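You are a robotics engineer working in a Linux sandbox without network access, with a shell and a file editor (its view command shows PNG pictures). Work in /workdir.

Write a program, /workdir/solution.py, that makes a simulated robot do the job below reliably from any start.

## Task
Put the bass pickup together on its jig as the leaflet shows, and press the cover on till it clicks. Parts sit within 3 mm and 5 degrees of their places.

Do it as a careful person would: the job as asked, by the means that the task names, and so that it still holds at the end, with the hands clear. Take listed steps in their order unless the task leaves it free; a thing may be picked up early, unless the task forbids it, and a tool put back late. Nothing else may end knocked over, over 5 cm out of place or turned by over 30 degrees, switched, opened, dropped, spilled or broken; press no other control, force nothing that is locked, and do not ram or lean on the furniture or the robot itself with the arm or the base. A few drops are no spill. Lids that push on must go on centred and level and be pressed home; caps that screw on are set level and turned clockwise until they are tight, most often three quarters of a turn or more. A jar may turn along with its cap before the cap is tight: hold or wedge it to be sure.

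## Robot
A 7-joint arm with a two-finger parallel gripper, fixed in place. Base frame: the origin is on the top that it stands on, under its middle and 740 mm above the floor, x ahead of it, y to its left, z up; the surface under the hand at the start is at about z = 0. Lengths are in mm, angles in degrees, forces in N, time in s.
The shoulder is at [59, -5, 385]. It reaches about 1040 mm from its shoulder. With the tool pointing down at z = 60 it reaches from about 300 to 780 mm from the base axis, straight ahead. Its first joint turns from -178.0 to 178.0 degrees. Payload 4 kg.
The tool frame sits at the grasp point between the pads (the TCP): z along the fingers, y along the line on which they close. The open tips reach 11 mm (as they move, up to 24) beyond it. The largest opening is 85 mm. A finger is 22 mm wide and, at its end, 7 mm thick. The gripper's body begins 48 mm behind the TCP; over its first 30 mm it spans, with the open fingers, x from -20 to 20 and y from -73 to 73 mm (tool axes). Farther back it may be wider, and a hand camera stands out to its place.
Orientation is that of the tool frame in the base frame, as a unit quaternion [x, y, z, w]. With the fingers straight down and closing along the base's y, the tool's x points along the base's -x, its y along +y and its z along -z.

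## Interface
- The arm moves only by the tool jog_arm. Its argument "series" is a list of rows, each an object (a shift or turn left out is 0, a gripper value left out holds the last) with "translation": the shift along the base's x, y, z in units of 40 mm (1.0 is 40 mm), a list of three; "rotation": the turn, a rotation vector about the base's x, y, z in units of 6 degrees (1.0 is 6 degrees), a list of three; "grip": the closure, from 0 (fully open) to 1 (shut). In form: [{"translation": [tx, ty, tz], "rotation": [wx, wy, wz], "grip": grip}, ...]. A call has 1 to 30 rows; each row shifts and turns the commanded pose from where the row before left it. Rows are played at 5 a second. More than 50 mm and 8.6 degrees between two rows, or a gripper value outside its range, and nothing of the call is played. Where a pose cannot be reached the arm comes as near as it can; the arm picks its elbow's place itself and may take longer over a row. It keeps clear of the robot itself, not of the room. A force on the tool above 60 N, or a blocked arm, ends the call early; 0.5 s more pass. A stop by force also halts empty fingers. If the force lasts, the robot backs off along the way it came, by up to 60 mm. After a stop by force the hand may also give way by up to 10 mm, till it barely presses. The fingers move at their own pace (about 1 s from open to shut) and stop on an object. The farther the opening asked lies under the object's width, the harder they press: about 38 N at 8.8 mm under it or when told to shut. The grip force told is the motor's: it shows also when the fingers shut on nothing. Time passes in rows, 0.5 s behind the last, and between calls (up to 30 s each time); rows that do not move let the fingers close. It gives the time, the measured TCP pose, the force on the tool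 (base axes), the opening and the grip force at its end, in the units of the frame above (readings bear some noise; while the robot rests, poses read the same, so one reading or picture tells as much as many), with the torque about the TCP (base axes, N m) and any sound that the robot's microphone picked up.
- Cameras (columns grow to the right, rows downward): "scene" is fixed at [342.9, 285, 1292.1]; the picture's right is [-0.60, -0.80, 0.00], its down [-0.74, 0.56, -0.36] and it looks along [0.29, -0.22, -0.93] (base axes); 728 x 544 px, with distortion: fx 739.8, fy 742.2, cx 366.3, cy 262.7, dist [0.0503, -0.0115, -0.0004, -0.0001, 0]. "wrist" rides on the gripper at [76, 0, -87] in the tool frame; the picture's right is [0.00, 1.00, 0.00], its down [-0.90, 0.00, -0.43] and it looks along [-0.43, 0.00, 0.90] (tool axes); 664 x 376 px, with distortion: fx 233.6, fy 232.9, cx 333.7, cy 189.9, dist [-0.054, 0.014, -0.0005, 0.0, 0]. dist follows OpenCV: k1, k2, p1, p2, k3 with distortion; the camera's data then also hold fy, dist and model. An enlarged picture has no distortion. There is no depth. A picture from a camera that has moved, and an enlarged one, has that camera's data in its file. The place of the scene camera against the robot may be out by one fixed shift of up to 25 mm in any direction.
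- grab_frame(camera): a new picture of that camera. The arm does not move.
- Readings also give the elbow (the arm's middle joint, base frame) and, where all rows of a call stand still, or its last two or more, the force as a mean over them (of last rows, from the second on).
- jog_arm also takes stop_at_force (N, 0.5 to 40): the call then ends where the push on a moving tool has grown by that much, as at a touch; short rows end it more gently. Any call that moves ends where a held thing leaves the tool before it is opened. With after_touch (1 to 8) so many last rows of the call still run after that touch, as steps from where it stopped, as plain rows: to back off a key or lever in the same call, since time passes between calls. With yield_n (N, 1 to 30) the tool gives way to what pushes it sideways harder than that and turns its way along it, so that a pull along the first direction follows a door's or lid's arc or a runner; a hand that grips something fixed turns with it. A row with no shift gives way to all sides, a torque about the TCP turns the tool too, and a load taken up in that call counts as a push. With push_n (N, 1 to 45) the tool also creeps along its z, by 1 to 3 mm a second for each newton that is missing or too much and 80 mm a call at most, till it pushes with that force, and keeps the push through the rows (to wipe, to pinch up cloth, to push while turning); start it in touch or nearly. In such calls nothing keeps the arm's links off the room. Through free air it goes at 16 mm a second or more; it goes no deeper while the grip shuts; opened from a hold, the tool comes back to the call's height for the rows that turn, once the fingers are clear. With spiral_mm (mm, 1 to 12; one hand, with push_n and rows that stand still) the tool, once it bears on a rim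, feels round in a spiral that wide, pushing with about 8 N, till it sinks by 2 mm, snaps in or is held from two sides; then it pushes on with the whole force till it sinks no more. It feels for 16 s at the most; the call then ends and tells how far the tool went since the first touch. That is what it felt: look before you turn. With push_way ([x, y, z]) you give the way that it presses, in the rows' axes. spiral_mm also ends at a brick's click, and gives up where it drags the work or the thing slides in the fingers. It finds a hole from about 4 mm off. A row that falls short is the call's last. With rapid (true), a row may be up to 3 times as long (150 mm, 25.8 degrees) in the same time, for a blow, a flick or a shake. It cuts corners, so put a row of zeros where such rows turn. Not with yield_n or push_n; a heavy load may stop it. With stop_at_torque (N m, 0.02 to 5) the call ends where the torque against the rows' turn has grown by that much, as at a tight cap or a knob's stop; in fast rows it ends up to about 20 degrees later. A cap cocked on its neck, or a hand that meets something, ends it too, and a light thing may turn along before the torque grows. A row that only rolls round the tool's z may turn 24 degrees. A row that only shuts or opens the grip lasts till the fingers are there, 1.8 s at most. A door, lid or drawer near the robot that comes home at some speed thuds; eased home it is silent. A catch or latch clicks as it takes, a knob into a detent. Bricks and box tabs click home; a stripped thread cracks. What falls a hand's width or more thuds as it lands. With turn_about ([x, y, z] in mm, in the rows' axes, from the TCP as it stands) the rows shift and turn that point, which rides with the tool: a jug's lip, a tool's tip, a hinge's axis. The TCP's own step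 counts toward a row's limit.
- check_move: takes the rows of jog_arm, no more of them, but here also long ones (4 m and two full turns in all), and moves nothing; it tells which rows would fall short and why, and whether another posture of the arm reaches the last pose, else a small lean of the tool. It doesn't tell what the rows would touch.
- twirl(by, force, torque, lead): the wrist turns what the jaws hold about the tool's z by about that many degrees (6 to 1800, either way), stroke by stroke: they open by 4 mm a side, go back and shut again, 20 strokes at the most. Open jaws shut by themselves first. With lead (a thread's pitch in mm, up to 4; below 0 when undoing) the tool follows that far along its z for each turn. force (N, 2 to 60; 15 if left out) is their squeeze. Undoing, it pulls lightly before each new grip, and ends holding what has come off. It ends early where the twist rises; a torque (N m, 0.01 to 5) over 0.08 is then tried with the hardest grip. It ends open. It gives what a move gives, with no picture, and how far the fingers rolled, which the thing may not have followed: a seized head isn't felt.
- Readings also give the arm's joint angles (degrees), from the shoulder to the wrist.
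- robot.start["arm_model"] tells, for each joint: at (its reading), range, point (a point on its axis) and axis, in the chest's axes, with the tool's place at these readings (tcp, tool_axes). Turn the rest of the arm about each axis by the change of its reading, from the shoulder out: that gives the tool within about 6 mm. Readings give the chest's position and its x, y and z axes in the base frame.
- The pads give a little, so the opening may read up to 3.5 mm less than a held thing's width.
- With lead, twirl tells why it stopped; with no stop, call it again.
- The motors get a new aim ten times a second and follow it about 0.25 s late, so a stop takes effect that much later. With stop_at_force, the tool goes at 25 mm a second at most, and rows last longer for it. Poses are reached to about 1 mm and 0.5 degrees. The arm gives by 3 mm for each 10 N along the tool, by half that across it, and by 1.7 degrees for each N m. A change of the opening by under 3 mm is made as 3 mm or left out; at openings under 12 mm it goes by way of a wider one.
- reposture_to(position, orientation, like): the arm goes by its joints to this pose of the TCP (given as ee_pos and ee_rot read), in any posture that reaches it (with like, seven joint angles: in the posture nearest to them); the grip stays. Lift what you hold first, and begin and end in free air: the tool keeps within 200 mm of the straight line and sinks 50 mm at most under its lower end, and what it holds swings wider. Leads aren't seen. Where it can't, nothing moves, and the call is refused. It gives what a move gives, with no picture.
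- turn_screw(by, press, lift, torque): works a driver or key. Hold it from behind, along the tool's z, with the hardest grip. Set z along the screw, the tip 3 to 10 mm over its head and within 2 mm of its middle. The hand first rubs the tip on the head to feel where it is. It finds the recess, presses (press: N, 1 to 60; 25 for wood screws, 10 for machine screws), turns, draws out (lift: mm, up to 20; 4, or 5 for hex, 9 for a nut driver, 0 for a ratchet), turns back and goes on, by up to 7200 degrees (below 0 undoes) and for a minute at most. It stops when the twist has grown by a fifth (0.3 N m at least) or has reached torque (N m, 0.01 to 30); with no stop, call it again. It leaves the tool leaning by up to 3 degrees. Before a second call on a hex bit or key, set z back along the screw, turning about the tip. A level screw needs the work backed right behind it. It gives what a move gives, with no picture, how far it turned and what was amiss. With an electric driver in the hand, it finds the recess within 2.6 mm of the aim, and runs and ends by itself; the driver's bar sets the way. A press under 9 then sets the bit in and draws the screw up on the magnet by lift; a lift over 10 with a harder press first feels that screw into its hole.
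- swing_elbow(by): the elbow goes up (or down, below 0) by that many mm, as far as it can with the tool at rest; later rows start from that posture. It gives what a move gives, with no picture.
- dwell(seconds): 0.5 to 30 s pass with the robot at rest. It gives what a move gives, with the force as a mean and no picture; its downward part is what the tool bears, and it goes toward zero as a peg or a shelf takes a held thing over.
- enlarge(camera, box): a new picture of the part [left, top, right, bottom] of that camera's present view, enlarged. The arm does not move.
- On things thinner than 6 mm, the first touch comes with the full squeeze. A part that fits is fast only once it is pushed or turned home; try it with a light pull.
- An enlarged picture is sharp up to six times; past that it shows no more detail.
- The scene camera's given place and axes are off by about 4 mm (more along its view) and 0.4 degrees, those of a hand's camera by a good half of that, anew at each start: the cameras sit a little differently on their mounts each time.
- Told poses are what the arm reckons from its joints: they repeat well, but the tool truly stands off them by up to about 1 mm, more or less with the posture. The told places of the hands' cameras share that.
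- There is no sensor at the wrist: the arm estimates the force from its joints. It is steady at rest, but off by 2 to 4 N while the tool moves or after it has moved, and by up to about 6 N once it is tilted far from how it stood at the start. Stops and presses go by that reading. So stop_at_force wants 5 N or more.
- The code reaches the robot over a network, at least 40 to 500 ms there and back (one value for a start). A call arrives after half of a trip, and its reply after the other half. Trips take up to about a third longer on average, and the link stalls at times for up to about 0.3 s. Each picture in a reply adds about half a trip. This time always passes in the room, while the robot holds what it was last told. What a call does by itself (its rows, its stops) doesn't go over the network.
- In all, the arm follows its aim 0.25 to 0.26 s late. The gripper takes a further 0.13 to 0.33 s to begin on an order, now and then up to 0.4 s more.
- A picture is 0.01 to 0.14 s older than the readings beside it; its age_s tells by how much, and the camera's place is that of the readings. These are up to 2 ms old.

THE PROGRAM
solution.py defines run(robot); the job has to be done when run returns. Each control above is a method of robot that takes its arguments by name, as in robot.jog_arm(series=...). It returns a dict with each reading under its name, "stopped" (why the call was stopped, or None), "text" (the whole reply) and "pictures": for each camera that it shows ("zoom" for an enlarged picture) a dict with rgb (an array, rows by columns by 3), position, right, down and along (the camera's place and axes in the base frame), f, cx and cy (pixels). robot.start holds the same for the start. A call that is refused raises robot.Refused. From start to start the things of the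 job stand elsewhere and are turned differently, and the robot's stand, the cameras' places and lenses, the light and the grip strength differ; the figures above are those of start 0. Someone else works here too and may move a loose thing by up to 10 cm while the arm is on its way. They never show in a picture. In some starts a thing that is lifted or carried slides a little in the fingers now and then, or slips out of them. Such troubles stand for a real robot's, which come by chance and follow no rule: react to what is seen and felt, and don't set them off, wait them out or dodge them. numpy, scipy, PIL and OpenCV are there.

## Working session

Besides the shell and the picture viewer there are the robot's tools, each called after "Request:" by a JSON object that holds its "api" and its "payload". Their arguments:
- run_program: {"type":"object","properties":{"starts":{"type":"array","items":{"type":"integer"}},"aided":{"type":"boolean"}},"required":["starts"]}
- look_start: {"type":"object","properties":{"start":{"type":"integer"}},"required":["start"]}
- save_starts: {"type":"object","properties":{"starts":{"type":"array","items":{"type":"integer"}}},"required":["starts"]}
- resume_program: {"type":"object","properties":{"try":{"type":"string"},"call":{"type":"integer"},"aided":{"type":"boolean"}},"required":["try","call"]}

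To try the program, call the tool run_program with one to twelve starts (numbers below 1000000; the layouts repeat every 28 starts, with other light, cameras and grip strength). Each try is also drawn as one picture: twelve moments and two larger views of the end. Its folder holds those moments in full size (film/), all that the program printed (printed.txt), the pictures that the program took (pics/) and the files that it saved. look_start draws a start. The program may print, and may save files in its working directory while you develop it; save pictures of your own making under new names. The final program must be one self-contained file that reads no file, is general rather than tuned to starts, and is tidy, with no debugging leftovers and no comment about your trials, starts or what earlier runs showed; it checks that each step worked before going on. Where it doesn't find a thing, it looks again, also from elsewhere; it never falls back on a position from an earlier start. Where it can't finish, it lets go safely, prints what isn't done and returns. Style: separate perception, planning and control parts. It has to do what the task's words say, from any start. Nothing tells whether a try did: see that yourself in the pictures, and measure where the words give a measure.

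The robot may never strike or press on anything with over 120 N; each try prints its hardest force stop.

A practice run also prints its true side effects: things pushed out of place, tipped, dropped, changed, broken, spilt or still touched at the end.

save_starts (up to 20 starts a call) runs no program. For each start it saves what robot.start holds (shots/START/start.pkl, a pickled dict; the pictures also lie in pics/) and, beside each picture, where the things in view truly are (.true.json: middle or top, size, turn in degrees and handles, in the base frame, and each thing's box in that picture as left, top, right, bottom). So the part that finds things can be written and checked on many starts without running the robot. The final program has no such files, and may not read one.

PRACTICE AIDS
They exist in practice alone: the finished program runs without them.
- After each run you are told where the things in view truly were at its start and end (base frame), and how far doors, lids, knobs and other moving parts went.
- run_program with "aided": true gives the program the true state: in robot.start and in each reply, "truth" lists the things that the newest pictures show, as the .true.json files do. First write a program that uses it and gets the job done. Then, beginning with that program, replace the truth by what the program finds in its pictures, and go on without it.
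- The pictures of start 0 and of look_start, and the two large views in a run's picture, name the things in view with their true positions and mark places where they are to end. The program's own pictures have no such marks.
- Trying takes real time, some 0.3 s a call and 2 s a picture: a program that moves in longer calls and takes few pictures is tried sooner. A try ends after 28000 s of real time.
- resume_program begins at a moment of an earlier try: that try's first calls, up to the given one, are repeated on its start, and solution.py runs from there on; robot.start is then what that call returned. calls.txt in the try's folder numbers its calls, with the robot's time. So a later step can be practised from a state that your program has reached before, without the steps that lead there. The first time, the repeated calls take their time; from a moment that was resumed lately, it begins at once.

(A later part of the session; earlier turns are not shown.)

```bash
cd /workdir; cat dev/src/70_bench.py dev/src/80_job.py
```

```text
# ======================================================================================
# The job: what lies where
# ======================================================================================

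PARTS = {PLATE: 1, COIL: 1, COVER: 1, BAR: 2, POLE: 4}
HIGH = 390.0
STANDING = (4, 4, 0.4, 0.1, 0.1, 0.1)
IN_PLAY = (0.3, 0.3, 0.005, 0.001, 0.001, 0.3)


class Bench:
    """Keeps track of the things on the table, and takes the hand among them."""

    def __init__(self, arm, eyes):
        self.arm, self.eyes = arm, eyes
        self.built = []      # the jig and what has been put on it, in order
        self.fixtures = []   # the leaflet and the holders
        self.loose = []      # parts still to be fetched
        self.ghosts = []     # what seemed to be a part and was none at a closer look
        self.mat = []        # places where the bare mat was seen
        self.soundings = 0   # how often the height of the work has been measured

    @property
    def jig(self):
        return self.built[0]

    @property
    def things(self):
        return self.built + self.fixtures + self.loose

    def on_work(self, part):
        x, y, z = apply(inverse(self.jig.pose), part.middle)
        return abs(x) < 75 and abs(y) < 32 and z > JIG_TOP

    def solids(self, without=None):
        return solids_of(thing for thing in self.things if thing is not without) + [TABLE]

    def go(self, goal, carried=()):
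        load = hand_load(self.arm.gap) + list(carried)
        self.arm.raise_elbow()
        way = route(self.arm.aim, goal, load, self.solids(), 9.0 if carried else 14.0)
        self.arm.move(way, 15.0 if carried else 36.0)

    def go_over(self, goal):
        self.go(raised_clear(goal, hand_load(self.arm.gap), self.solids()))

    def explore(self):
        self.arm.move([raised(self.arm.aim, max(HIGH - self.arm.aim[2, 3], 0))])
        bearing = polar(self.arm.aim)[1]
        self.arm.unwind(from_polar(450, bearing, HIGH))
        self.go(from_polar(480, 0.6 * bearing, HIGH, pitch=10))
        self.eyes.calibrate()
        self._find_jig(0.6 * bearing)
        self._find_leaflet()
        self.survey()
        self.jig.pose = levelled(self.jig.pose)
        station = raised_clear(viewpoint(self.jig.middle, 110), hand_load(FULL_OPENING), self.solids())
        self.measure_work(self.look_round(self.jig.bounds(5), station), self.jig, [])

    def _find_jig(self, bearing):
        for radius, swing in itertools.product((480, 600), (0, -45, 45, -90, 90)):
            self.go(from_polar(radius, bearing + swing, HIGH, pitch=10))
            view = self.eyes.wide()
            self.built = find_things(TopView([view], view.eye, 560, cell=3.0), [view], JIG, 1)
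            if self.built:
                return
        raise Trouble("the jig was not found")

    def _find_leaflet(self):
        radius, bearing = polar(self.jig.pose)[:2]
        views = []
        for shift in (-40, 60, -160):
            self.go(from_polar(min(radius + shift, 620), bearing, HIGH, pitch=10))
            views.append(self.eyes.wide())
            self.fixtures = find_leaflet(TopView(views, self.jig.middle, 520, cell=3.0), views)
            if self.fixtures:
                return
        raise Trouble("the leaflet was not found, so the arm can't keep clear of it")

    def missing(self, shape):
        return PARTS[shape] - sum(thing.kind is shape for thing in self.things)

    def free_spots(self, near):
        """Places on the mat with much room round them, the roomiest and nearest first."""
        solids = solids_of(self.things)
        rooms = [clearance([(pose(spot), box(1, 1, (0, 30)))], solids, 80.0) for spot in self.mat]
        costs = [np.linalg.norm(spot - near) / 10 - room for spot, room in zip(self.mat, rooms)]
        return [self.mat[index] for index in np.argsort(costs)[:40] if rooms[index] > 30]

    def survey(self):
        """Looks over the whole work area, and again from its sides while a part is missing."""
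        bearing = polar(self.jig.pose)[1]
        centre, views = from_polar(540, bearing, 0)[:3, 3], []
        self.ghosts = []
        for swing in (0, -22, 22):
            stations = [viewpoint(from_polar(radius, bearing + swing, 0)[:3, 3], 230)
                        for radius in (260, 410, 560, 710)]
            if distance(self.arm.aim, stations[0]) > distance(self.arm.aim, stations[-1]):
                stations.reverse()
            for station in stations:
                self.go_over(station)
                views.append(self.eyes.wide())
            if swing == 0:
                self.loose = []
                self._note_mat(TopView(views, centre, 440), bearing)
            if len(self.built) == 1:
                self.built = [fit(self.jig, views_of(self.jig, views), LYING_FLAT, 5.0)]
            self._find_parts(views, centre, 440)
            if not any(self.missing(shape) for shape in PARTS):
                return

    def _note_mat(self, top, bearing):
        ring = np.vstack([circle(0, radius, 16)[0] for radius in (20, 45, 70)])
        spots = [from_polar(radius, bearing + swing, 0)[:3, 3]
                 for radius in range(330, 700, 30) for swing in range(-32, 33, 4)]
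        self.mat = [spot for spot in spots
                    if top.share(spot + ring, "mat", "black", "cream", "brass", "steel") > 0.9
                    and top.share(spot + ring, "mat") > 0.6]

    def search(self, place):
        """Looks for what is missing round a place, and then on the whole table."""
        radius, bearing = polar(pose(place))[:2]
        around = place * (1, 1, 0) + corners(box(60, 60, (0, 40)))
        views = []
        for side in (-1, 1, 0):
            aside = from_polar(radius, bearing + np.degrees(side * 80 / radius), 0)
            self.go_over(viewpoint(aside[:3, 3], 160))
            views += [self.eyes.wide(), self.eyes.close(around)]
        self._find_parts(views, place, 190)
        if any(self.missing(shape) for shape in PARTS):
            self.survey()

    def _find_parts(self, views, centre, half_size):
        top, work = TopView(views, centre, half_size), TopView(views, self.jig.middle, 130)
        for shape in (REST, BLOCK):
            if not any(thing.shape is shape for thing in self.fixtures):
                self.fixtures += find_things(top, views, shape, 1, self.things)
        tops = {round(thing.bounds()[:, 2].max()) for thing in self.built if thing.shape is not POLE}
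        for shape in (PLATE, COIL, COVER, BAR):
            for area, levels in ((top, (RAIL_TOP, 0) if shape is BAR else (0,)), (work, tops)):
                if self.missing(shape):
                    self.loose += find_things(area, views, shape, self.missing(shape),
                                              self.things + self.ghosts, levels)
        above = sorted(tops | {REST_TOP, RAIL_TOP})
        for fallen, levels in ((False, [0]), (True, [0] + above), (False, above)):
            if self.missing(POLE):
                self._confirm_poles(pole_hints(views, centre, half_size - 20, self.things, levels, fallen))

    def _confirm_poles(self, hints):
        for hint in [hint for hint in hints if not overlaps(hint, self.ghosts)][:8]:
            if self.missing(POLE) and not overlaps(hint, self.things):
                if not self.eyes.faces(hint.middle):
                    self.go_over(viewpoint(hint.middle, 170))
                spread = STANDING if hint.shape is POLE else LYING_FLAT
                pole = fit(hint, [self.eyes.close(hint.bounds(12))], spread, 4.0)
                if pole.match > 0.45:
                    self.loose.append(pole)

    def screens(self, without=None):
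        """What hides edges: the other things, and the pockets, whose rims mislead."""
        pockets = [(thing.pose, box(36, 19, (0, KEEPER_TOP + 0.5)))
                   for thing in self.built if thing.shape is PLATE]
        return solids_of(thing for thing in self.things if thing is not without) + pockets

    def look_round(self, points, tool):
        """Close views of the points from both sides of a pose, and last from the pose itself."""
        sides = side_views(tool, hand_load(self.arm.gap), self.solids())
        views = []
        for station in sorted(sides, key=lambda side: distance(side, self.arm.aim)) + [tool]:
            self.go(station)
            views.append(self.eyes.close(points))
        return views

    def look_again(self, part, tool):
        """Measures a loose part from close by; gives None if it is no longer there."""
        views, others = self.look_round(part.bounds(10), tool), self.screens(without=part)
        if part.shape is POLE:
            seen = fit(part, views, (4, 4, 1.5, 0.1, 0.1, 0.1), 4.0, hiders=others)
        else:
            guesses = [part, Thing(part.shape, levelled(part.pose))] + other_way_up(part)
            seen = best_fit(guesses, views, LYING_ANYHOW, 4.0, 0.85, hiders=others)
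            if seen.match < 0.7:
                leaning = leaning_fit(seen, views, 4.0, others)
                seen = leaning if leaning.match > seen.match + 0.1 else seen
            seen = plainest(seen, views, others)
        latest = fit(seen, views[-1:], IN_PLAY, 1.0, hiders=others)
        return seen if min(seen.match, latest.match + 0.1) > GOOD_MATCH else None

    def measure_work(self, views, base, hiders):
        """Moves the jig and all that is on it to where close views show them, and then the
        part `base` by the little play that it has."""
        if distance(views[0].pose, views[-1].pose) > 20:
            motion, match = fit_motion(self.built, views, (2, 2, 1.5, 0.001, 0.001, 0.5), 3.0, hiders=hiders)
            if match > 0.4:
                self.soundings += 1
                for thing in self.built:
                    thing.pose = raised(thing.pose, motion[2, 3] / self.soundings)
        motion, match = fit_motion(self.built, views, (2, 2, 0.005, 0.001, 0.001, 0.5), 3.0, hiders=hiders)
        if match < 0.4:
            return
        for thing in self.built:
            thing.pose = motion @ thing.pose
        if base is not self.jig:
            others = solids_of(thing for thing in self.built if thing is not base)
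            motion, match = fit_motion([base], views, IN_PLAY, 1.0, hiders=hiders + others)
            if match > GOOD_MATCH:
                for thing in self.built[self.built.index(base):]:
                    thing.pose = motion @ thing.pose


# ======================================================================================
# The job: the steps of the leaflet
# ======================================================================================

@dataclass(frozen=True)
class Step:
    """A part and its seat on something that is already built. Heights count from the seat."""

    title: str
    shape: Shape
    base: Shape
    place: tuple
    entry: float      # where the part first meets what guides it
    ledge: float      # what the fingertips come down on
    play: float       # sideways, within which the part is aimed


COIL_TOP = BAR_HEIGHT + COIL_HEIGHT
STEPS = [
    Step("base plate on the jig", PLATE, JIG, (0, 0, JIG_TOP), PIN_TOP, 0.0, 0.8),
    *[Step(f"ferrite bar {number}", BAR, PLATE, (0, y, PLATE_THICKNESS), 4.0, 4.0, 0.5)
      for number, y in enumerate((-POCKET_OFFSET, POCKET_OFFSET), 1)],
    Step("coil on its posts", COIL, PLATE, (0, 0, PLATE_THICKNESS + BAR_HEIGHT), 7.0, 0.0, 0.5),
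    *[Step(f"pole piece {number}", POLE, COIL, (x, 0, -BAR_HEIGHT), COIL_TOP, COIL_TOP, 0.4)
      for number, x in enumerate(POLE_PLACES, 1)],
    Step("cover pressed on", COVER, COIL, (0, 0, -BAR_HEIGHT), POLE_LENGTH, 0.0, 0.5),
]
ATTEMPTS = 12
OVERSHOOT = 2.0                          # by which a move goes on past the touch that it seeks
OFF_KEEPER, OFF_STOP = 1.8, 2.2          # a bar's distances from them as it comes down
AIMS = ((0, 0), (0.7, 0), (-0.7, 0), (0, 0.7), (0, -0.7))


class Job:
    def __init__(self, robot):
        self.arm = Arm(robot)
        self.eyes = Eyes(robot, self.arm)
        self.bench = Bench(self.arm, self.eyes)
        self.to_do = list(STEPS)
        self.grasp = None    # how the hand holds a part
        self.held = None     # that part, with its pose in the tool frame
        self.misses = 0      # grasps that failed in this step

    def base(self, step):
        return next(thing for thing in self.bench.built if thing.shape is step.base)

    def seat(self, step):
        return self.base(step).pose @ pose(step.place)

    def assemble(self):
        self.bench.explore()
        while self.to_do:
            self.install(self.to_do[0])
            self.to_do.pop(0)

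    def install(self, step):
        """Brings a part to its seat, and takes it up again wherever it ends until it sits there."""
        self.misses, self.arm.heard_click = 0, False
        for _ in range(ATTEMPTS):
            felt_home = False
            try:
                self.fetch(step)
                felt_home = self.grasp.end is not None and self.set_in(step)
                if not felt_home:
                    self.park()
            except Trouble as trouble:
                print(f"{step.title}: {trouble}")
                self.put_by()
            part = self.let_go()
            if part and distance(part.pose, self.seat(step)) < 50 and self.check(step, felt_home):
                return
            if not part:
                self.bench.survey()
            elif self.bench.missing(step.shape):
                self.bench.search(part.middle)
        raise Trouble(f"{step.title} failed again and again")

    def choose(self, step):
        """The best grasp that the arm can reach: straight to the seat, else by a free spot."""
        bench = self.bench
        parts = [part for part in bench.loose if part.kind is step.shape]
        parts = [part for part in parts if bench.on_work(part)] or parts
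        direct = sorted((grasp for part in parts
                         for grasp in seating_grasps(part, self.seat(step), bench.solids(part))),
                        key=lambda grasp: grasp.cost)
        detours = (grasp for part in parts
                   for grasp in parking_grasps(part, bench.free_spots(part.middle), bench.solids(part)))
        reachable = filter(self.can_reach, itertools.chain(direct[:6], detours))
        options = list(itertools.islice(reachable, 2 * self.misses + 1))
        if not options:
            raise Trouble(f"there is no way to take a {step.shape.name}")
        return options[-1]

    def can_reach(self, grasp):
        way = route(self.arm.aim, grasp.tool(APPROACH), hand_load(FULL_OPENING), self.bench.solids())
        return self.arm.can_reach(way[1:-3:max(len(way) // 8, 1)] + way[-2:] + [grasp.tool()])

    def find_grasp(self, step):
        """Goes to a part and measures it there; plans anew if it is not where it was seen."""
        for _ in range(5):
            self.arm.raise_elbow()
            grasp = self.choose(step)
            part = grasp.part
            seen = self.bench.look_again(part, grasp.tool(APPROACH))
            if seen is None:
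                self.bench.loose.remove(part)
                self.bench.ghosts.append(part)
                self.bench.search(part.middle)
                continue
            same = (seen.shape is part.shape and distance(seen.pose, part.pose) < 4
                    and angle_between(seen.pose, part.pose) < 6)
            part.shape, part.pose = seen.shape, seen.pose
            if same:
                return grasp
        raise Trouble(f"no {step.shape.name} stays where it is seen")

    def fetch(self, step):
        arm, grasp = self.arm, self.find_grasp(step)
        part, grip, up = grasp.part, grasp.grip, grasp.part.pose[:3, 2]
        self.misses += 1
        arm.open_to(grasp.opening)
        arm.home_in(grasp.tool(part.shape.size[2] - min(grip.tip_heights) + 5), up, 0.7)
        if arm.feel(grasp.tool(), up) > 2.0:
            raise Trouble("the fingers met something on their way down")
        arm.shut()
        self.grasp, self.held = grasp, grasp.held(arm.tool)
        self.bench.loose.remove(part)
        if not grip.width - 1.5 < arm.gap < grip.width + (1.5 if grasp.end is not None else 4):
            arm.open_to(grasp.opening)
            raise Trouble(f"the fingers did not close well on the {part.shape.name}")
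        self.misses -= 1
        arm.rise(10)

    def look_at_hold(self, step):
        """Measures the part in the hand and the work under it in the same pictures."""
        part = Thing(step.shape, self.arm.tool @ self.held.pose)
        both = np.vstack([part.bounds(8), Thing(step.shape, self.seat(step)).bounds(8)])
        near = both[apply(inverse(self.arm.tool), both)[:, 0] > 0]
        near = np.vstack([near + 14 * self.arm.tool[:3, 0], near - 18 * self.arm.tool[:3, 0]])
        views = [self.eyes.close(np.vstack([both, self.base(step).bounds()])), self.eyes.close(near)]
        tool = views[0].tool
        tips = apply(inverse(self.held.pose), pad_corners(self.grasp.grip.width))[:, 2].min()
        part = fit_in_hand(Thing(step.shape, tool @ self.held.pose), tool, views, step.shape.size[2] - tips)
        self.held = Thing(part.shape, inverse(tool) @ part.pose, part.match)
        self.bench.measure_work(views, self.base(step), part.solids)

    def tool_over(self, step, height):
        """The tool's pose that holds the part at a height over its seat."""
        return self.seat(step) @ flat_pose(0, 0, height, self.grasp.end) @ inverse(self.held.pose)

    def set_in(self, step):
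        """Lowers the held part into its seat; tells whether it went all the way down."""
        arm = self.arm
        for x, y in AIMS:
            self.bench.go(self.tool_over(step, step.entry + 10), self.held.solids)
            self.look_at_hold(step)
            tool = shifted(self.tool_over(step, step.entry + 2.5), self.seat(step)[:3, :3] @ (x, y, 0))
            if {BAR: self.put_bar, COVER: self.put_cover}.get(step.shape, self.put_part)(step, tool):
                return True
            arm.rise(self.tool_over(step, step.entry + 10)[2, 3] - arm.tool[2, 3])
        return False

    def lower(self, step):
        """Goes down till the part or the fingertips touch; gives how far that is from the end."""
        tips = apply(inverse(self.held.pose), pad_corners(self.grasp.grip.width))[:, 2].min()
        return self.arm.feel(self.tool_over(step, max(step.ledge - tips, 0.0) - OVERSHOOT), EZ) - OVERSHOOT

    def put_part(self, step, tool):
        self.arm.home_in(tool, EZ, step.play)
        return self.lower(step) < (4.0 if step.shape in (POLE, COVER) else 1.5)

    def put_bar(self, step, tool):
        """Sets a bar on the pocket's outer rim and wipes it inward till it drops in along the
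        keeper; then dips its front end to the floor and slides it up to the stop there."""
        arm, seat = self.arm, self.seat(step)
        outward = np.sign(step.place[1]) * seat[:3, 1]
        forward = np.sign(tool[:3, 0] @ seat[:3, 0]) * seat[:3, 0]
        arm.home_in(shifted(tool, (OFF_KEEPER - 0.6) * outward - (OFF_STOP - 0.6) * forward), EZ, step.play)
        if self.lower(step) > 4.5:
            return False
        arm.wipe(-(OFF_KEEPER + OVERSHOOT) * outward, 2.5)
        if self.lower(step) > 1.3:
            return False
        tips = apply(arm.tool, tip_reach(BAR_WIDTH) * EZ)
        arm.move([pose(tips, turn(4.5 * np.cross(EZ, forward))) @ shifted(arm.tool, -tips)])
        arm.wipe((OFF_STOP + OVERSHOOT) * forward, 0.8)
        return True

    def put_cover(self, step, tool):
        if not self.put_part(step, tool):
            return False
        for force in (30, 42):
            if not self.arm.heard_click:
                self.arm.press(force, 3)
        return self.arm.heard_click

    def park(self):
        """Sets the held part down on a free spot, so that it can be taken afresh."""
        spots = self.bench.free_spots(self.arm.tool[:3, 3])
        tool = parking_pose(self.held, self.grasp.grip, spots, self.bench.solids())
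        if tool is None:
            raise Trouble("there is no free spot to set the part down")
        self.bench.go(raised(tool, 22), self.held.solids)
        self.arm.home_in(raised(tool, 8), EZ, 1.5)
        self.arm.feel(raised(tool, -1.5), EZ)

    def put_by(self):
        """After a trouble: sets down what the fingers still hold, if that can be done."""
        if self.held and self.arm.closure == 1 and self.arm.gap > 3:
            with contextlib.suppress(Trouble):
                self.arm.rise(15)
                self.park()

    def let_go(self):
        """Opens the hand and takes it up; gives the part where the hand had it last."""
        part = self.held and Thing(self.held.shape, self.arm.tool @ self.held.pose)
        if part:
            self.arm.open_to(self.grasp.grip.openings[-1])
        self.held = self.grasp = None
        self.arm.rise(APPROACH)
        self.arm.open_to(FULL_OPENING)
        return part

    def inspect(self, step):
        """Measures the work and what lies at the step's seat."""
        bench, part = self.bench, Thing(step.shape, self.seat(step))
        station = self.arm.aim
        if distance(station, part.pose) > 110 or not self.eyes.faces(part.middle):
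            station = viewpoint(part.middle, part.pose[2, 3] + 85)
        station = raised_clear(station, hand_load(FULL_OPENING), bench.solids() + part.solids, 14.0)
        views = bench.look_round(np.vstack([part.bounds(14), self.base(step).bounds()]), station)
        bench.measure_work(views, self.base(step), part.solids)
        seat, hiders = self.seat(step), bench.screens() if step.shape is not COVER else []
        if step.shape is POLE:
            guesses = [Thing(POLE, raised(seat, height)) for height in (0, 4, 9)]
            return best_fit(guesses, views, (0.5, 0.5, 4, 0.1, 0.1, 0.1), 3.0, 0.65, hiders=hiders)
        part = fit(Thing(step.shape, seat), views, (2, 2, 2, 2, 2, 2), 4.0, seat[:3, :3], hiders)
        level = fit(Thing(step.shape, seat), views, (2, 2, 0.2, 0.01, 0.01, 2), 2.0, seat[:3, :3], hiders)
        return level if level.match > part.match - 0.08 else part

    def check(self, step, felt_home):
        """Looks whether the part sits in its place. If it lies askew there, it counts as loose."""
        least_match, most_height = (0.45, 2.3) if felt_home else (0.7, 1.2)
        for _ in range(2):
            part, seat = self.inspect(step), self.seat(step)
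            off = np.abs(part.bounds() - Thing(step.shape, seat).bounds()).max(0)
            in_line = part.match > least_match and np.hypot(*off[:2]) < (2.5 if felt_home else 1.2)
            if step.shape is not POLE or not in_line or off[2] < 1.5:
                break
            self.push_down(part, seat)
        seated = in_line and off[2] < most_height and (step.shape is not COVER or self.arm.heard_click)
        if seated:
            self.bench.built.append(Thing(step.shape, levelled(part.pose, seat[2, 3])))
        elif part.match > 0.8:
            self.bench.loose.append(part)
        return seated

    def push_down(self, pole, seat):
        """Pushes a pole piece that stands high in its hole home with the shut fingertips."""
        ends = [seat @ pose(POLE_LENGTH * EZ, turn((0, 0, end)) @ DOWN) @ pose(-tip_reach(0) * EZ)
                for end in ACROSS]
        tool = min(ends, key=lambda end: angle_between(end, self.arm.aim))
        self.arm.shut()
        self.bench.go(raised(tool, pole.pose[2, 3] - seat[2, 3] + 20))
        self.arm.home_in(raised(tool, pole.pose[2, 3] - seat[2, 3] + 4), EZ, 1.0)
        self.arm.feel(raised(tool, -1.5), EZ)
        self.let_go()

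    def withdraw(self):
        """Leaves the hand empty and well clear of the work."""
        self.put_by()
        with contextlib.suppress(Trouble):
            self.let_go()
            self.arm.rise(max(200 - self.arm.tool[2, 3], 0))


def run(robot):
    job = Job(robot)
    try:
        job.assemble()
    except (Trouble, robot.Refused) as trouble:
        print(f"Stopped: {trouble}. Not done: {', '.join(step.title for step in job.to_do)}.")
    job.withdraw()
```

Request:
{"api": "run_program", "payload": {"starts": [2,5,13,1], "aided": true}}

```text
start 2: the program ran to its end; ended at 662 s after 386 calls; force stops 0; side effects: none; picture: runs/025_start2/film.png
truly, at the start (base frame, mm): pickup base plate middle [688.0, 2.0, 9.0], turned 128.0 degrees; ferrite bar middle [835.0, 26.0, 18.0], turned -174.0 degrees; ferrite bar middle [831.0, 66.0, 18.0], turned -174.0 degrees; pole piece middle [393.0, 28.0, 13.0], turned -28.0 degrees; pole piece middle [556.0, 66.0, 13.0], turned -69.0 degrees; pole piece middle [509.0, -192.0, 13.0], turned -126.0 degrees; pole piece middle [421.0, -208.0, 13.0], turned 153.0 degrees; wound coil middle [584.0, -36.0, 7.0], turned 167.0 degrees; pickup cover middle [383.0, -119.0, 12.0], turned 170.0 degrees; leaflet middle [684.0, -345.0, 133.0], turned -174.0 degrees; drilled block middle [482.0, 58.0, 7.0], turned 173.0 degrees
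truly, at the end (base frame, mm): pickup base plate middle [645.0, -140.0, 29.0], turned 180.0 degrees; pole piece middle [636.0, -140.0, 35.0], turned -34.0 degrees; pole piece middle [674.0, -141.0, 35.0], turned -78.0 degrees; pole piece middle [655.0, -141.0, 35.0], turned -101.0 degrees; pole piece middle [617.0, -140.0, 35.0], turned -169.0 degrees; wound coil middle [645.0, -141.0, 37.0], turned -180.0 degrees; pickup cover middle [645.0, -140.0, 34.0], turned 180.0 degrees; leaflet middle [684.0, -345.0, 133.0], turned -174.0 degrees; parts rest middle [837.0, 11.0, 8.0], turned -174.0 degrees; drilled block middle [482.0, 58.0, 7.0], turned 173.0 degrees

start 5: the program ran to its end; ended at 614 s after 385 calls; force stops 0; side effects: none; picture: runs/025_start5/film.png
truly, at the start (base frame, mm): pickup base plate middle [400.0, -419.0, 9.0], turned 54.0 degrees; ferrite bar middle [491.0, -486.0, 18.0], turned 136.0 degrees; ferrite bar middle [519.0, -457.0, 18.0], turned 136.0 degrees; pole piece middle [295.0, -399.0, 13.0], turned 143.0 degrees; pole piece middle [168.0, -214.0, 13.0], turned -28.0 degrees; pole piece middle [461.0, -347.0, 13.0], turned 126.0 degrees; pole piece middle [124.0, -239.0, 13.0], turned 160.0 degrees; wound coil middle [326.0, -330.0, 7.0], turned -43.0 degrees; pickup cover middle [25.0, -280.0, 12.0], turned -46.0 degrees; drilled block middle [240.0, -205.0, 7.0], turned 135.0 degrees; leaflet middle [163.0, -607.0, 133.0], turned 144.0 degrees; parts rest middle [480.0, -496.0, 8.0], turned 136.0 degrees
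truly, at the end (base frame, mm): pickup base plate middle [251.0, -449.0, 29.0], turned 135.0 degrees; pole piece middle [258.0, -456.0, 35.0], turned -154.0 degrees; pole piece middle [231.0, -429.0, 35.0], turned -11.0 degrees; pole piece middle [272.0, -469.0, 35.0], turned 123.0 degrees; pole piece middle [245.0, -443.0, 35.0], turned -167.0 degrees; wound coil middle [251.0, -450.0, 37.0], turned -45.0 degrees; pickup cover middle [251.0, -449.0, 34.0], turned -45.0 degrees; leaflet middle [163.0, -607.0, 133.0], turned 144.0 degrees; parts rest middle [480.0, -496.0, 8.0], turned 136.0 degrees; drilled block middle [240.0, -205.0, 7.0], turned 135.0 degrees

start 13: the program ran to its end; ended at 608 s after 437 calls; force stops 0; side effects: none; picture: runs/025_start13/film.png
truly, at the start (base frame, mm): pickup base plate middle [644.0, -196.0, 21.0], turned -94.0 degrees; ferrite bar middle [710.0, -142.0, 18.0], turned 130.0 degrees; ferrite bar middle [741.0, -116.0, 18.0], turned 130.0 degrees; pole piece middle [455.0, 121.0, 13.0], turned -16.0 degrees; pole piece middle [563.0, 22.0, 13.0], turned -62.0 degrees; pole piece middle [368.0, 311.0, 13.0], turned -143.0 degrees; pole piece middle [582.0, -39.0, 13.0], turned 145.0 degrees; wound coil middle [595.0, 110.0, 7.0], turned 46.0 degrees; pickup cover middle [653.0, 37.0, 12.0], turned -154.0 degrees; leaflet middle [366.0, -250.0, 133.0], turned 141.0 degrees; parts rest middle [699.0, -152.0, 8.0], turned 130.0 degrees
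truly, at the end (base frame, mm): pickup base plate middle [498.0, -60.0, 29.0], turned -45.0 degrees; pole piece middle [505.0, -66.0, 35.0], turned -80.0 degrees; pole piece middle [492.0, -53.0, 35.0], turned -98.0 degrees; pole piece middle [519.0, -80.0, 35.0], turned 121.0 degrees; pole piece middle [478.0, -40.0, 35.0], turned 102.0 degrees; wound coil middle [498.0, -59.0, 37.0], turned -45.0 degrees; pickup cover middle [498.0, -60.0, 34.0], turned 135.0 degrees; leaflet middle [366.0, -250.0, 133.0], turned 141.0 degrees; parts rest middle [699.0, -152.0, 8.0], turned 130.0 degrees; drilled block middle [488.0, 184.0, 7.0], turned 135.0 degrees

start 1: the program ran to its end; ended at 1045 s after 800 calls; force stops 0; side effects: none; picture: runs/025_start1/film.png
truly, at the start (base frame, mm): pickup base plate middle [688.0, -176.0, 18.0], turned 99.0 degrees; ferrite bar middle [670.0, -53.0, 18.0], turned -149.0 degrees; ferrite bar middle [649.0, -19.0, 18.0], turned -149.0 degrees; pole piece middle [314.0, -49.0, 13.0], turned -49.0 degrees; pole piece middle [364.0, -188.0, 13.0], turned 168.0 degrees; pole piece middle [415.0, -13.0, 13.0], turned -135.0 degrees; pole piece middle [501.0, -53.0, 13.0], turned 91.0 degrees; wound coil middle [447.0, 59.0, 7.0], turned 0.0 degrees; pickup cover middle [243.0, -189.0, 12.0], turned -104.0 degrees; drilled block middle [315.0, 25.0, 7.0], turned 180.0 degrees; parts rest middle [678.0, -66.0, 8.0], turned -149.0 degrees
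truly, at the end (base frame, mm): pickup base plate middle [596.0, 66.0, 9.0], turned -179.0 degrees; ferrite bar middle [670.0, -53.0, 18.0], turned -149.0 degrees; ferrite bar middle [649.0, -19.0, 18.0], turned -149.0 degrees; pole piece middle [314.0, -49.0, 13.0], turned -49.0 degrees; pole piece middle [415.0, -13.0, 13.0], turned -135.0 degrees; pole piece middle [501.0, -53.0, 13.0], turned 91.0 degrees; wound coil middle [447.0, 59.0, 7.0], turned 0.0 degrees; pickup cover middle [243.0, -189.0, 12.0], turned -104.0 degrees; parts rest middle [678.0, -66.0, 8.0], turned -149.0 degrees; drilled block middle [315.0, 25.0, 7.0], turned 180.0 degrees
base plate on the jig: the fingers did not close well on the base plate
base plate on the jig: the part slipped out of the fingers
base plate on the jig: the part slipped out of the fingers
base plate on the jig: the part slipped out of the fingers
base plate on the jig: the part slipped out of the fingers
base plate on the jig: the part slipped out of the fingers
Stopped: base plate on the jig failed again and again. Not done: base plate on the jig, ferrite bar 1, ferrite bar 2, coil on its posts, pole piece 1, pole piece 2, pole piece 3, pole piece 4, cover pressed on.
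```

```bash
cd /workdir; cut -c1-210 runs/025_start1/log.txt | head -130
```

```text
  5   12 calibrate match 0.99 [-0.08  1.45 -1.07] r[-0.1 -0.1 -0.1]
 25   75 survey mat 73 jig(516,-139,0 t0 m0.55) leaf(514,-302,0 t62 m0.90) part(677,-64,0 t0 m0.85) dril(314,25,0 t0 m0.62) base(687,-174,10 t8 m0.90) coil(447,59,0 t0 m0.78) cove(243,-189,0 t0 m0.86) ferr(669,
 31   86 ===== base plate on the jig
 32   86 choose base plate grip 0 end -180 cost 0.4 open 17 polar [654. -16.  37. -64.  -2.  -8.]
 38   98 look_again base plate [ 687.6 -175.2   10.7] y100 t8.6 m0.95 | e[-0.3  0.3 -4.3] y1 t9 [0.0, 36.0] mv 0.7
 44  106 feel -0.7 off [-0.1  0. ] F [-0.7, -0.1, 1.7]
 46  108 shut gap 0.0 force 33.5
 48  110 PRINT base plate on the jig: the fingers did not close well on the base plate
 62  129 search [ 688. -176.   14.] -> base plate [ 696.2 -174.     8.8] y99 t8.6 m0.87 | e[-0.6  0.6 -6.2] y0 t9 [0.0, 36.0]
 65  129 choose base plate grip 0 end -180 cost 1.2 open 17 polar [658. -15.  37. -66.  -2.  -8.]
 71  143 look_again base plate [ 696.9 -173.9    9.9] y99 t8.8 m0.95 | e[ 0.   0.7 -5.2] y-0 t9 [0.0, 36.0] mv 1.3
 77  151 feel 0.2 off [-0.2  0.1] F [0.0, -0.4, 1.6]
 79  154 shut gap 12.8 force 41.7
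 84  162 look_at_hold m0.71 d[ 0.2  0.  -0. ] r[-0.  0.  0.] | exy [ 0.3 -0.5] foot 39.2 vs [39.0, 57.0] t1
 88  167 lower 3.9 at [ 0.99 -0.52  4.  ] r[-0.5 -0.6 -0. ]
 92  170 look_at_hold m0.56 d[-0.  0. -0.] r[-0.  0.  0.] | exy [-0.  -0.2] foot 38.6 vs [35.0, 61.0] t4
 96  175 lower 3.9 at [ 0.68 -0.54  3.96] r[ 0.3 -0.4 -0. ]
100  178 look_at_hold m0.47 d[-0.1  0.  -0. ] r[-0.  0.  0.] | exy [0.8 0.5] foot 38.2 vs [34.0, 61.0] t4
104  184 lower 3.9 at [-0.37 -0.67  3.94] r[-0.1 -0.2 -0.2]
108  186 look_at_hold m0.48 d[ 0. -0. -0.] r[-0.  0.  0.] | exy [-0.3  0.4] foot 38.2 vs [34.0, 61.0] t5
112  192 lower 3.8 at [0.29 0.21 3.86] r[-0.  -0.4  0.1]
116  195 look_at_hold m0.49 d[ 0.  0. -0.] r[-0.  0.  0.] | exy [0.6 0.5] foot 38.6 vs [35.0, 61.0] t4
120  200 lower 3.9 at [-0.26 -0.85  3.94] r[ 0.1 -0.2 -0. ]
126  210 feel 1.8 off [ 0.5 -0.2] F [-1.3, -1.7, 5.8]
126  210 park [531.   7.  28.   0.  -0.   0.]
140  228 search [596.  66.   3.] -> base plate [596.7  66.3   0.9] y7 t0.0 m0.83 | e[ 0.7  0.3 -5.1] y0 t0 [0.0, 17.0]
143  228 choose base plate grip 0 end 0 cost 1.7 open 17 polar [532.   7.  28.   0.   0.   0.]
149  239 look_again base plate [596.3  66.2   0.6] y7 t0.0 m0.87 | e[ 0.3  0.2 -5.4] y0 t0 [0.0, 17.0] mv 0.5
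155  247 feel 0.1 off [-0.7  0.3] F [-1.6, -1.4, 1.9]
157  249 shut gap 12.8 force 41.3
161  255 look_at_hold m0.72 d[-0.1  0.  -0. ] r[-0. -0.  0.] | exy [ 0.1 -0.1] foot 39.0 vs [39.0, 56.0] t0
168  263 lower 3.8 at [0.65 0.3  3.83] r[ 0.3 -0.3  0.2]
172  266 look_at_hold m0.47 d[-0.1  0.   0. ] r[-0.  0.  0.] | exy [ 0.3 -0.3] foot 38.5 vs [34.0, 61.0] t5
176  271 lower 4.0 at [ 0.71 -0.65  3.99] r[-0.2 -0.1 -0.3]
180  274 look_at_hold m0.51 d[ 0.  0. -0.] r[-0.  0.  0.] | exy [ 0.4 -0.5] foot 37.7 vs [34.0, 61.0] t5
184  279 lower 3.9 at [-1.43  0.89  3.87] r[0.3 0.  0.1]
185  280 EVENT jog_arm stopped in row 3: the held thing left the tool; th | [504.8, -139.5, 66.6] 
185  280 PRINT base plate on the jig: the part slipped out of the fingers
196  295 inspect m0.21 [-0.08  0.34  0.01] r[0.  0.  0.5]
196  295 check False pla[20, 47]
205  306 search [ 514. -139.   42.] -> base plate [ 514.7 -134.9   26.2] y9 t4.7 m0.91 | e[ 0.5  0.  -4.8] y-0 t5 [20.0, 47.0]
208  306 choose base plate grip 0 end 0 cost 0.8 open 17 polar [464. -17.  52.  26.   0.   5.]
214  321 look_again base plate [ 514.4 -135.1   25.7] y9 t4.7 m0.85 | e[ 0.2 -0.1 -5.4] y-0 t5 [20.0, 47.0] mv 0.7
220  329 feel -0.2 off [-0.8 -0. ] F [-0.4, -1.1, 0.4]
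222  331 shut gap 12.8 force 41.6
226  334 look_at_hold m0.79 d[-0.  0. -0.] r[-0.  0.  0.] | exy [0.2 0.2] foot 37.7 vs [37.0, 54.0] t0
233  343 lower 4.4 at [0.48 0.12 4.51] r[ 0.2 -0.4  0.2]
237  346 look_at_hold m0.49 d[-0.1 -0.  -0. ] r[-0.  0. -0.] | exy [ 0.4 -0.5] foot 38.2 vs [34.0, 61.0] t5
241  351 lower 4.1 at [ 0.87 -0.25  4.17] r[-0.3 -0.2 -0.4]
245  354 look_at_hold m0.49 d[-0.  0. -0.] r[-0.  0.  0.] | exy [0.2 0. ] foot 38.2 vs [34.0, 61.0] t4
249  359 lower 4.1 at [-1.15  0.8   4.13] r[0.3 0.1 0.3]
253  362 look_at_hold m0.50 d[ 0.  0. -0.] r[-0.  0.  0.] | exy [-0.4  0.2] foot 37.6 vs [33.0, 60.0] t4
257  367 lower 4.2 at [-0.48  0.68  4.21] r[-0.2  0.2  0.1]
261  370 look_at_hold m0.46 d[-0. -0. -0.] r[-0.  0.  0.] | exy [0.  0.2] foot 38.7 vs [34.0, 61.0] t5
265  375 lower 4.3 at [-0.01 -0.25  4.31] r[0.3 0.2 0.1]
271  386 feel 2.0 off [1.2 0.7] F [0.2, 0.2, 6.0]
271  386 park [532.   7.  28.  -0.   0.  -0.]
285  404 search [597.  67.   3.] -> base plate [596.9  67.    0.8] y7 t0.0 m0.85 | e[-0.1 -0.  -5.2] y1 t0 [0.0, 17.0]
288  404 choose base plate grip 0 end 0 cost 1.7 open 17 polar [532.   7.  28.  -0.  -0.   0.]
294  414 look_again base plate [597.1  67.1   0.7] y7 t0.0 m0.89 | e[ 0.1  0.1 -5.3] y1 t0 [0.0, 17.0] mv 0.2
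303  426 feel -0.4 off [ 0.3 -0.1] F [1.7, 0.9, 2.6]
305  428 shut gap 12.8 force 41.9
307  433 EVENT jog_arm stopped in row 19: the held thing left the tool; t | [512.2, -131.3, 66.6] 
307  433 PRINT base plate on the jig: the part slipped out of the fingers
318  447 inspect m0.08 [ 1.71 -0.22 -0.01] r[ 0.   0.  -0.9]
318  447 check False 
327  458 search [ 521. -131.   43.] -> base plate [531.1 -85.9  11.3] y0 t33.0 m0.86 | e[ 0.1 -3.3 -4.2] y0 t34 [0.0, 35.0]
330  458 choose base plate grip 0 end 0 cost 2.4 open 17 polar [467.  -9.  34.   9. -33.   0.]
337  474 look_again base plate [531.4 -85.7  11.6] y0 t34.0 m0.97 | e[ 0.4 -3.  -3.9] y0 t34 [0.0, 35.0] mv 0.5
343  482 feel -0.5 off [-0.3 -0.6] F [1.2, -1.0, 2.6]
345  484 shut gap 12.8 force 41.5
347  488 EVENT jog_arm stopped in row 12: the held thing left the tool; t | [513.7, -115.1, 68.8] 
347  488 PRINT base plate on the jig: the part slipped out of the fingers
358  504 inspect m0.19 [ 1.66  2.18 -1.24] r[ 0.1 -1.6  0.5]
358  504 check False pla[20, 45]
367  515 search [ 523. -120.   46.] -> base plate [ 524.8 -121.8   25.1] y-1 t11.5 m0.86 | e[-0.1 -1.2 -4. ] y0 t13 [20.0, 45.0]
370  515 choose base plate grip 0 end 0 cost 1.4 open 17 polar [488. -14.  52.  13. -11.  -0.]
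376  527 look_again base plate [ 524.7 -121.8   24.9] y-1 t12.0 m0.84 | e[-0.3 -1.2 -4.2] y0 t13 [20.0, 45.0] mv 0.3
382  535 feel 0.3 off [0.1 0.6] F [0.0, -1.2, 1.0]
384  538 shut gap 12.8 force 41.3
388  541 look_at_hold m0.63 d[ 0.1  0.  -0. ] r[-0.  0.  0.] | exy [0.1 0.5] foot 38.8 vs [38.0, 56.0] t0
392  546 lower 7.8 at [ 0.72 -0.06  7.73] r[-0.3 -0.2 -0. ]
396  549 look_at_hold m0.71 d[-0.3  0.  -0. ] r[-0.  0.  0.] | exy [0.1 0.2] foot 38.7 vs [38.0, 56.0] t1
400  554 lower 7.4 at [ 0.81 -0.19  7.37] r[0.3 0.1 0. ]
404  556 look_at_hold m0.71 d[-0.1  0.  -0. ] r[0. 0. 0.] | exy [-0.5  0.9] foot 38.6 vs [37.0, 56.0] t1
408  561 lower 7.0 at [-0.71 -0.4   6.95] r[-0.1 -0.1  0. ]
412  564 look_at_hold m0.64 d[ 0.1 -0.  -0. ] r[ 0.  0. -0.] | exy [0.2 0.6] foot 38.3 vs [36.0, 57.0] t2
419  572 lower 6.5 at [-0.15  1.07  6.5 ] r[ 0.   0.3 -0.1]
423  575 look_at_hold m0.63 d[-0.4 -0.  -0. ] r[ 0.  0. -0.] | exy [-0.5  0.3] foot 38.5 vs [34.0, 59.0] t3
427  580 lower 6.1 at [ 0.93 -0.91  6.03] r[-0.1 -0.2  0. ]
433  591 feel 1.7 off [-0.2  0.1] F [1.6, -1.1, 4.1]
433  591 park [549.   7.  28.  -0.   0.  -0.]
447  608 search [596.  67.   3.] -> base plate [595.9  66.7   0.8] y7 t0.0 m0.85 | e[-0.1 -0.3 -5.2] y-0 t0 [0.0, 17.0]
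450  608 choose base plate grip 0 end 0 cost 1.7 open 17 polar [531.   7.  28.  -0.   0.  -0.]
456  619 look_again base plate [595.5  66.6   0.7] y7 t0.0 m0.92 | e[-0.5 -0.4 -5.3] y-0 t0 [0.0, 17.0] mv 0.4
462  628 feel -0.2 off [0.2 0.1] F [-1.8, -2.0, 2.2]
464  630 shut gap 12.8 force 41.9
468  636 look_at_hold m0.69 d[0.1 0.  0. ] r[-0.  0.  0.] | exy [-0.1 -0.1] foot 39.3 vs [39.0, 56.0] t0
472  641 lower 5.6 at [ 0.28 -0.03  5.58] r[0.1 0.  0. ]
476  644 look_at_hold m0.57 d[-0.1 -0.  -0. ] r[-0.  0. -0.] | exy [ 0.5 -0.1] foot 38.1 vs [34.0, 59.0] t4
480  649 lower 4.6 at [ 1.14 -0.45  4.64] r[ 0.1 -0.3 -0.1]
484  652 look_at_hold m0.56 d[-0.  0. -0.] r[-0.  0.  0.] | exy [0.6 0.7] foot 38.2 vs [34.0, 61.0] t5
488  657 lower 4.4 at [-0.01 -0.51  4.45] r[-0.  -0.5 -0.2]
492  660 look_at_hold m0.58 d[ 0.1  0.  -0. ] r[-0.  0.  0.] | exy [0.5 0.6] foot 37.8 vs [34.0, 60.0] t4
496  665 lower 4.6 at [-0.05  0.91  4.64] r[ 0.2 -0.3 -0.1]
500  668 look_at_hold m0.56 d[ 0.  0. -0.] r[-0.  0.  0.] | exy [0.4 0.3] foot 38.0 vs [34.0, 60.0] t4
507  676 lower 4.7 at [ 0.93 -0.56  4.68] r[ 0.  -0.   0.1]
513  687 feel 2.9 off [ 0.4 -0.3] F [-2.8, 0.2, 6.5]
513  687 park [531.   7.  28.  -0.  -0.  -1.]
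527  705 search [596.  66.   4.] -> base plate [596.1  65.9   0.7] y7 t0.0 m0.89 | e[ 0.1 -0.1 -5.3] y-0 t0 [0.0, 17.0]
530  705 choose base plate grip 0 end 0 cost 1.8 open 17 polar [531.   7.  28.  -0.   0.   0.]
536  715 look_again base plate [596.2  66.1   0.6] y7 t0.0 m0.90 | e[ 0.2  0.1 -5.4] y-0 t0 [0.0, 17.0] mv 0.2
542  723 feel -0.5 off [-0.2  0.2] F [-2.0, -1.5, 1.3]
544  726 shut gap 12.8 force 41.7
548  732 look_at_hold m0.75 d[-0.1  0.   0. ] r[-0.  0.  0.] | exy [ 0.1 -0.2] foot 39.1 vs [39.0, 56.0] t0
552  737 lower 4.4 at [ 0.8  -0.46  4.5 ] r[-0.  -0.8  0.1]
556  740 look_at_hold m0.61 d[ 0.1  0.  -0. ] r[-0.  0.  0.] | exy [ 0.7 -0.1] foot 38.6 vs [34.0, 61.0] t4
560  745 lower 4.7 at [ 1.16 -0.18  4.73] r[ 0.2 -0.3  0. ]
564  748 look_at_hold m0.62 d[-0.1  0.  -0. ] r[-0.  0.  0.] | exy [0.1 0.6] foot 38.2 vs [34.0, 60.0] t4
568  753 lower 4.4 at [ 0.37 -0.45  4.41] r[-0.1 -0.2 -0.1]
572  756 look_at_hold m0.54 d[-0.1  0.  -0. ] r[-0. -0.  0.] | exy [0.4 0.5] foot 38.1 vs [34.0, 60.0] t4
576  761 lower 4.8 at [0.38 0.8  4.77] r[-0.   0.  -0.1]
580  764 look_at_hold m0.51 d[-0.  0. -0.] r[-0.  0.  0.] | exy [-0.1 -0.1] foot 38.2 vs [34.0, 60.0] t4
584  769 lower 4.6 at [ 0.5  -0.56  4.59] r[-0.  -0.1  0.1]
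590  780 feel 2.4 off [ 0.5 -0.2] F [-1.0, -1.0, 5.1]
590  780 park [532.   7.  28.   0.   0.  -0.]
604  797 search [596.  66.   4.] -> base plate [596.5  66.1   0.8] y7 t0.0 m0.86 | e[ 0.5  0.1 -5.2] y0 t0 [0.0, 17.0]
607  797 choose base plate grip 0 end 0 cost 1.7 open 17 polar [532.   7.  28.   0.  -0.   0.]
613  808 look_again base plate [596.4  66.2   0.9] y7 t0.0 m0.91 | e[ 0.4  0.2 -5.1] y0 t0 [0.0, 17.0] mv 0.2
619  816 feel 0.0 off [-0.5  0.5] F [-0.2, -2.0, 3.5]
```

```bash
cd /workdir; for s in 2 5 13; do echo == $s; grep -E "check|PRINT|EVENT|GONE|search|survey" runs/025_start$s/log.txt | cut -c1-200; done
```

```text
== 2
 24   64 survey mat 82 jig(644,-139,0 t0 m0.97) leaf(673,-249,0 t62 m0.89) part(836,10,0 t0 m0.58) dril(481,58,0 t0 m0.94) base(687,1,0 t0 m0.98) coil(582,-38,0 t8 m0.85) cove(381,-118,0 t0 m0.98) fer
 67  136 check True pla[20, 37]
111  205 check True pla[20, 37] bar[22, 30]
149  268 check True pla[20, 37] bar[22, 30] bar[22, 30]
193  338 check True pla[20, 37] bar[22, 30] bar[22, 30] coi[30, 44]
230  399 check True pla[20, 37] bar[22, 30] bar[22, 30] pie[22, 48] coi[30, 44]
270  466 check True pla[20, 37] bar[22, 30] bar[22, 30] pie[22, 48] pie[22, 48] coi[30, 44]
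307  524 check True pla[20, 37] bar[22, 30] bar[22, 30] pie[22, 48] pie[22, 48] pie[22, 48] coi[30, 44]
347  589 check True pla[20, 37] bar[22, 30] bar[22, 30] pie[22, 48] pie[22, 48] pie[22, 48] pie[22, 48] coi[30, 44]
371  636 EVENT jog_arm None | [644.8, -141.0, 53.3] heard: snap
382  654 check True pla[20, 37] bar[22, 30] bar[22, 30] pie[22, 48] pie[22, 48] pie[22, 48] pie[22, 48] coi[30, 44] cov[22, 47]
== 5
 26   67 survey mat 51 jig(252,-450,0 t0 m0.82) leaf(221,-530,0 t62 m0.94) part(478,-501,0 t0 m0.73) dril(243,-206,0 t0 m0.65) base(401,-421,0 t0 m0.91) coil(326,-332,0 t0 m0.70) cove(27,-279,0 t0 m0.
 68  137 check True pla[20, 37]
109  196 check True pla[20, 37] bar[22, 30]
154  263 check True pla[20, 37] bar[22, 30] bar[22, 30]
188  311 check True pla[20, 37] bar[22, 30] bar[22, 30] coi[30, 44]
228  370 check True pla[20, 37] bar[22, 30] bar[22, 30] pie[22, 48] coi[30, 44]
268  430 check True pla[20, 37] bar[22, 30] bar[22, 30] pie[22, 48] pie[22, 48] coi[30, 44]
308  491 check True pla[20, 37] bar[22, 30] bar[22, 30] pie[22, 48] pie[22, 48] pie[22, 48] coi[30, 44]
345  548 check True pla[20, 37] bar[22, 30] bar[22, 30] pie[22, 48] pie[22, 48] pie[22, 48] pie[22, 48] coi[30, 44]
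370  592 EVENT jog_arm None | [251.3, -450.7, 52.9] heard: snap
381  608 check True pla[20, 37] bar[22, 30] bar[22, 30] pie[22, 48] pie[22, 48] pie[22, 48] pie[22, 48] coi[30, 44] cov[22, 47]
== 13
 23   52 survey mat 51 jig(499,-59,0 t0 m0.95) leaf(427,-175,1 t62 m0.86) part(700,-151,0 t0 m0.93) dril(488,184,0 t0 m0.81) base(645,-194,11 t10 m0.95) coil(596,109,0 t0 m0.85) cove(654,37,0 t0 m0.93
 85  131 check True pla[20, 37]
165  224 check True pla[20, 37] bar[22, 30]
206  279 check True pla[20, 37] bar[22, 30] bar[22, 30]
245  334 check True pla[20, 37] bar[22, 30] bar[22, 30] coi[30, 44]
284  392 check True pla[20, 37] bar[22, 30] bar[22, 30] pie[22, 48] coi[30, 44]
324  447 check True pla[20, 37] bar[22, 30] bar[22, 30] pie[22, 48] pie[22, 48] coi[30, 44]
358  495 check True pla[20, 37] bar[22, 30] bar[22, 30] pie[22, 48] pie[22, 48] pie[22, 48] coi[30, 44]
395  545 check True pla[20, 37] bar[22, 30] bar[22, 30] pie[22, 48] pie[22, 48] pie[22, 48] pie[22, 48] coi[30, 44]
422  588 EVENT jog_arm None | [498.9, -60.0, 52.0] heard: snap
433  602 check True pla[20, 37] bar[22, 30] bar[22, 30] pie[22, 48] pie[22, 48] pie[22, 48] pie[22, 48] coi[30, 44] cov[22, 47]
```

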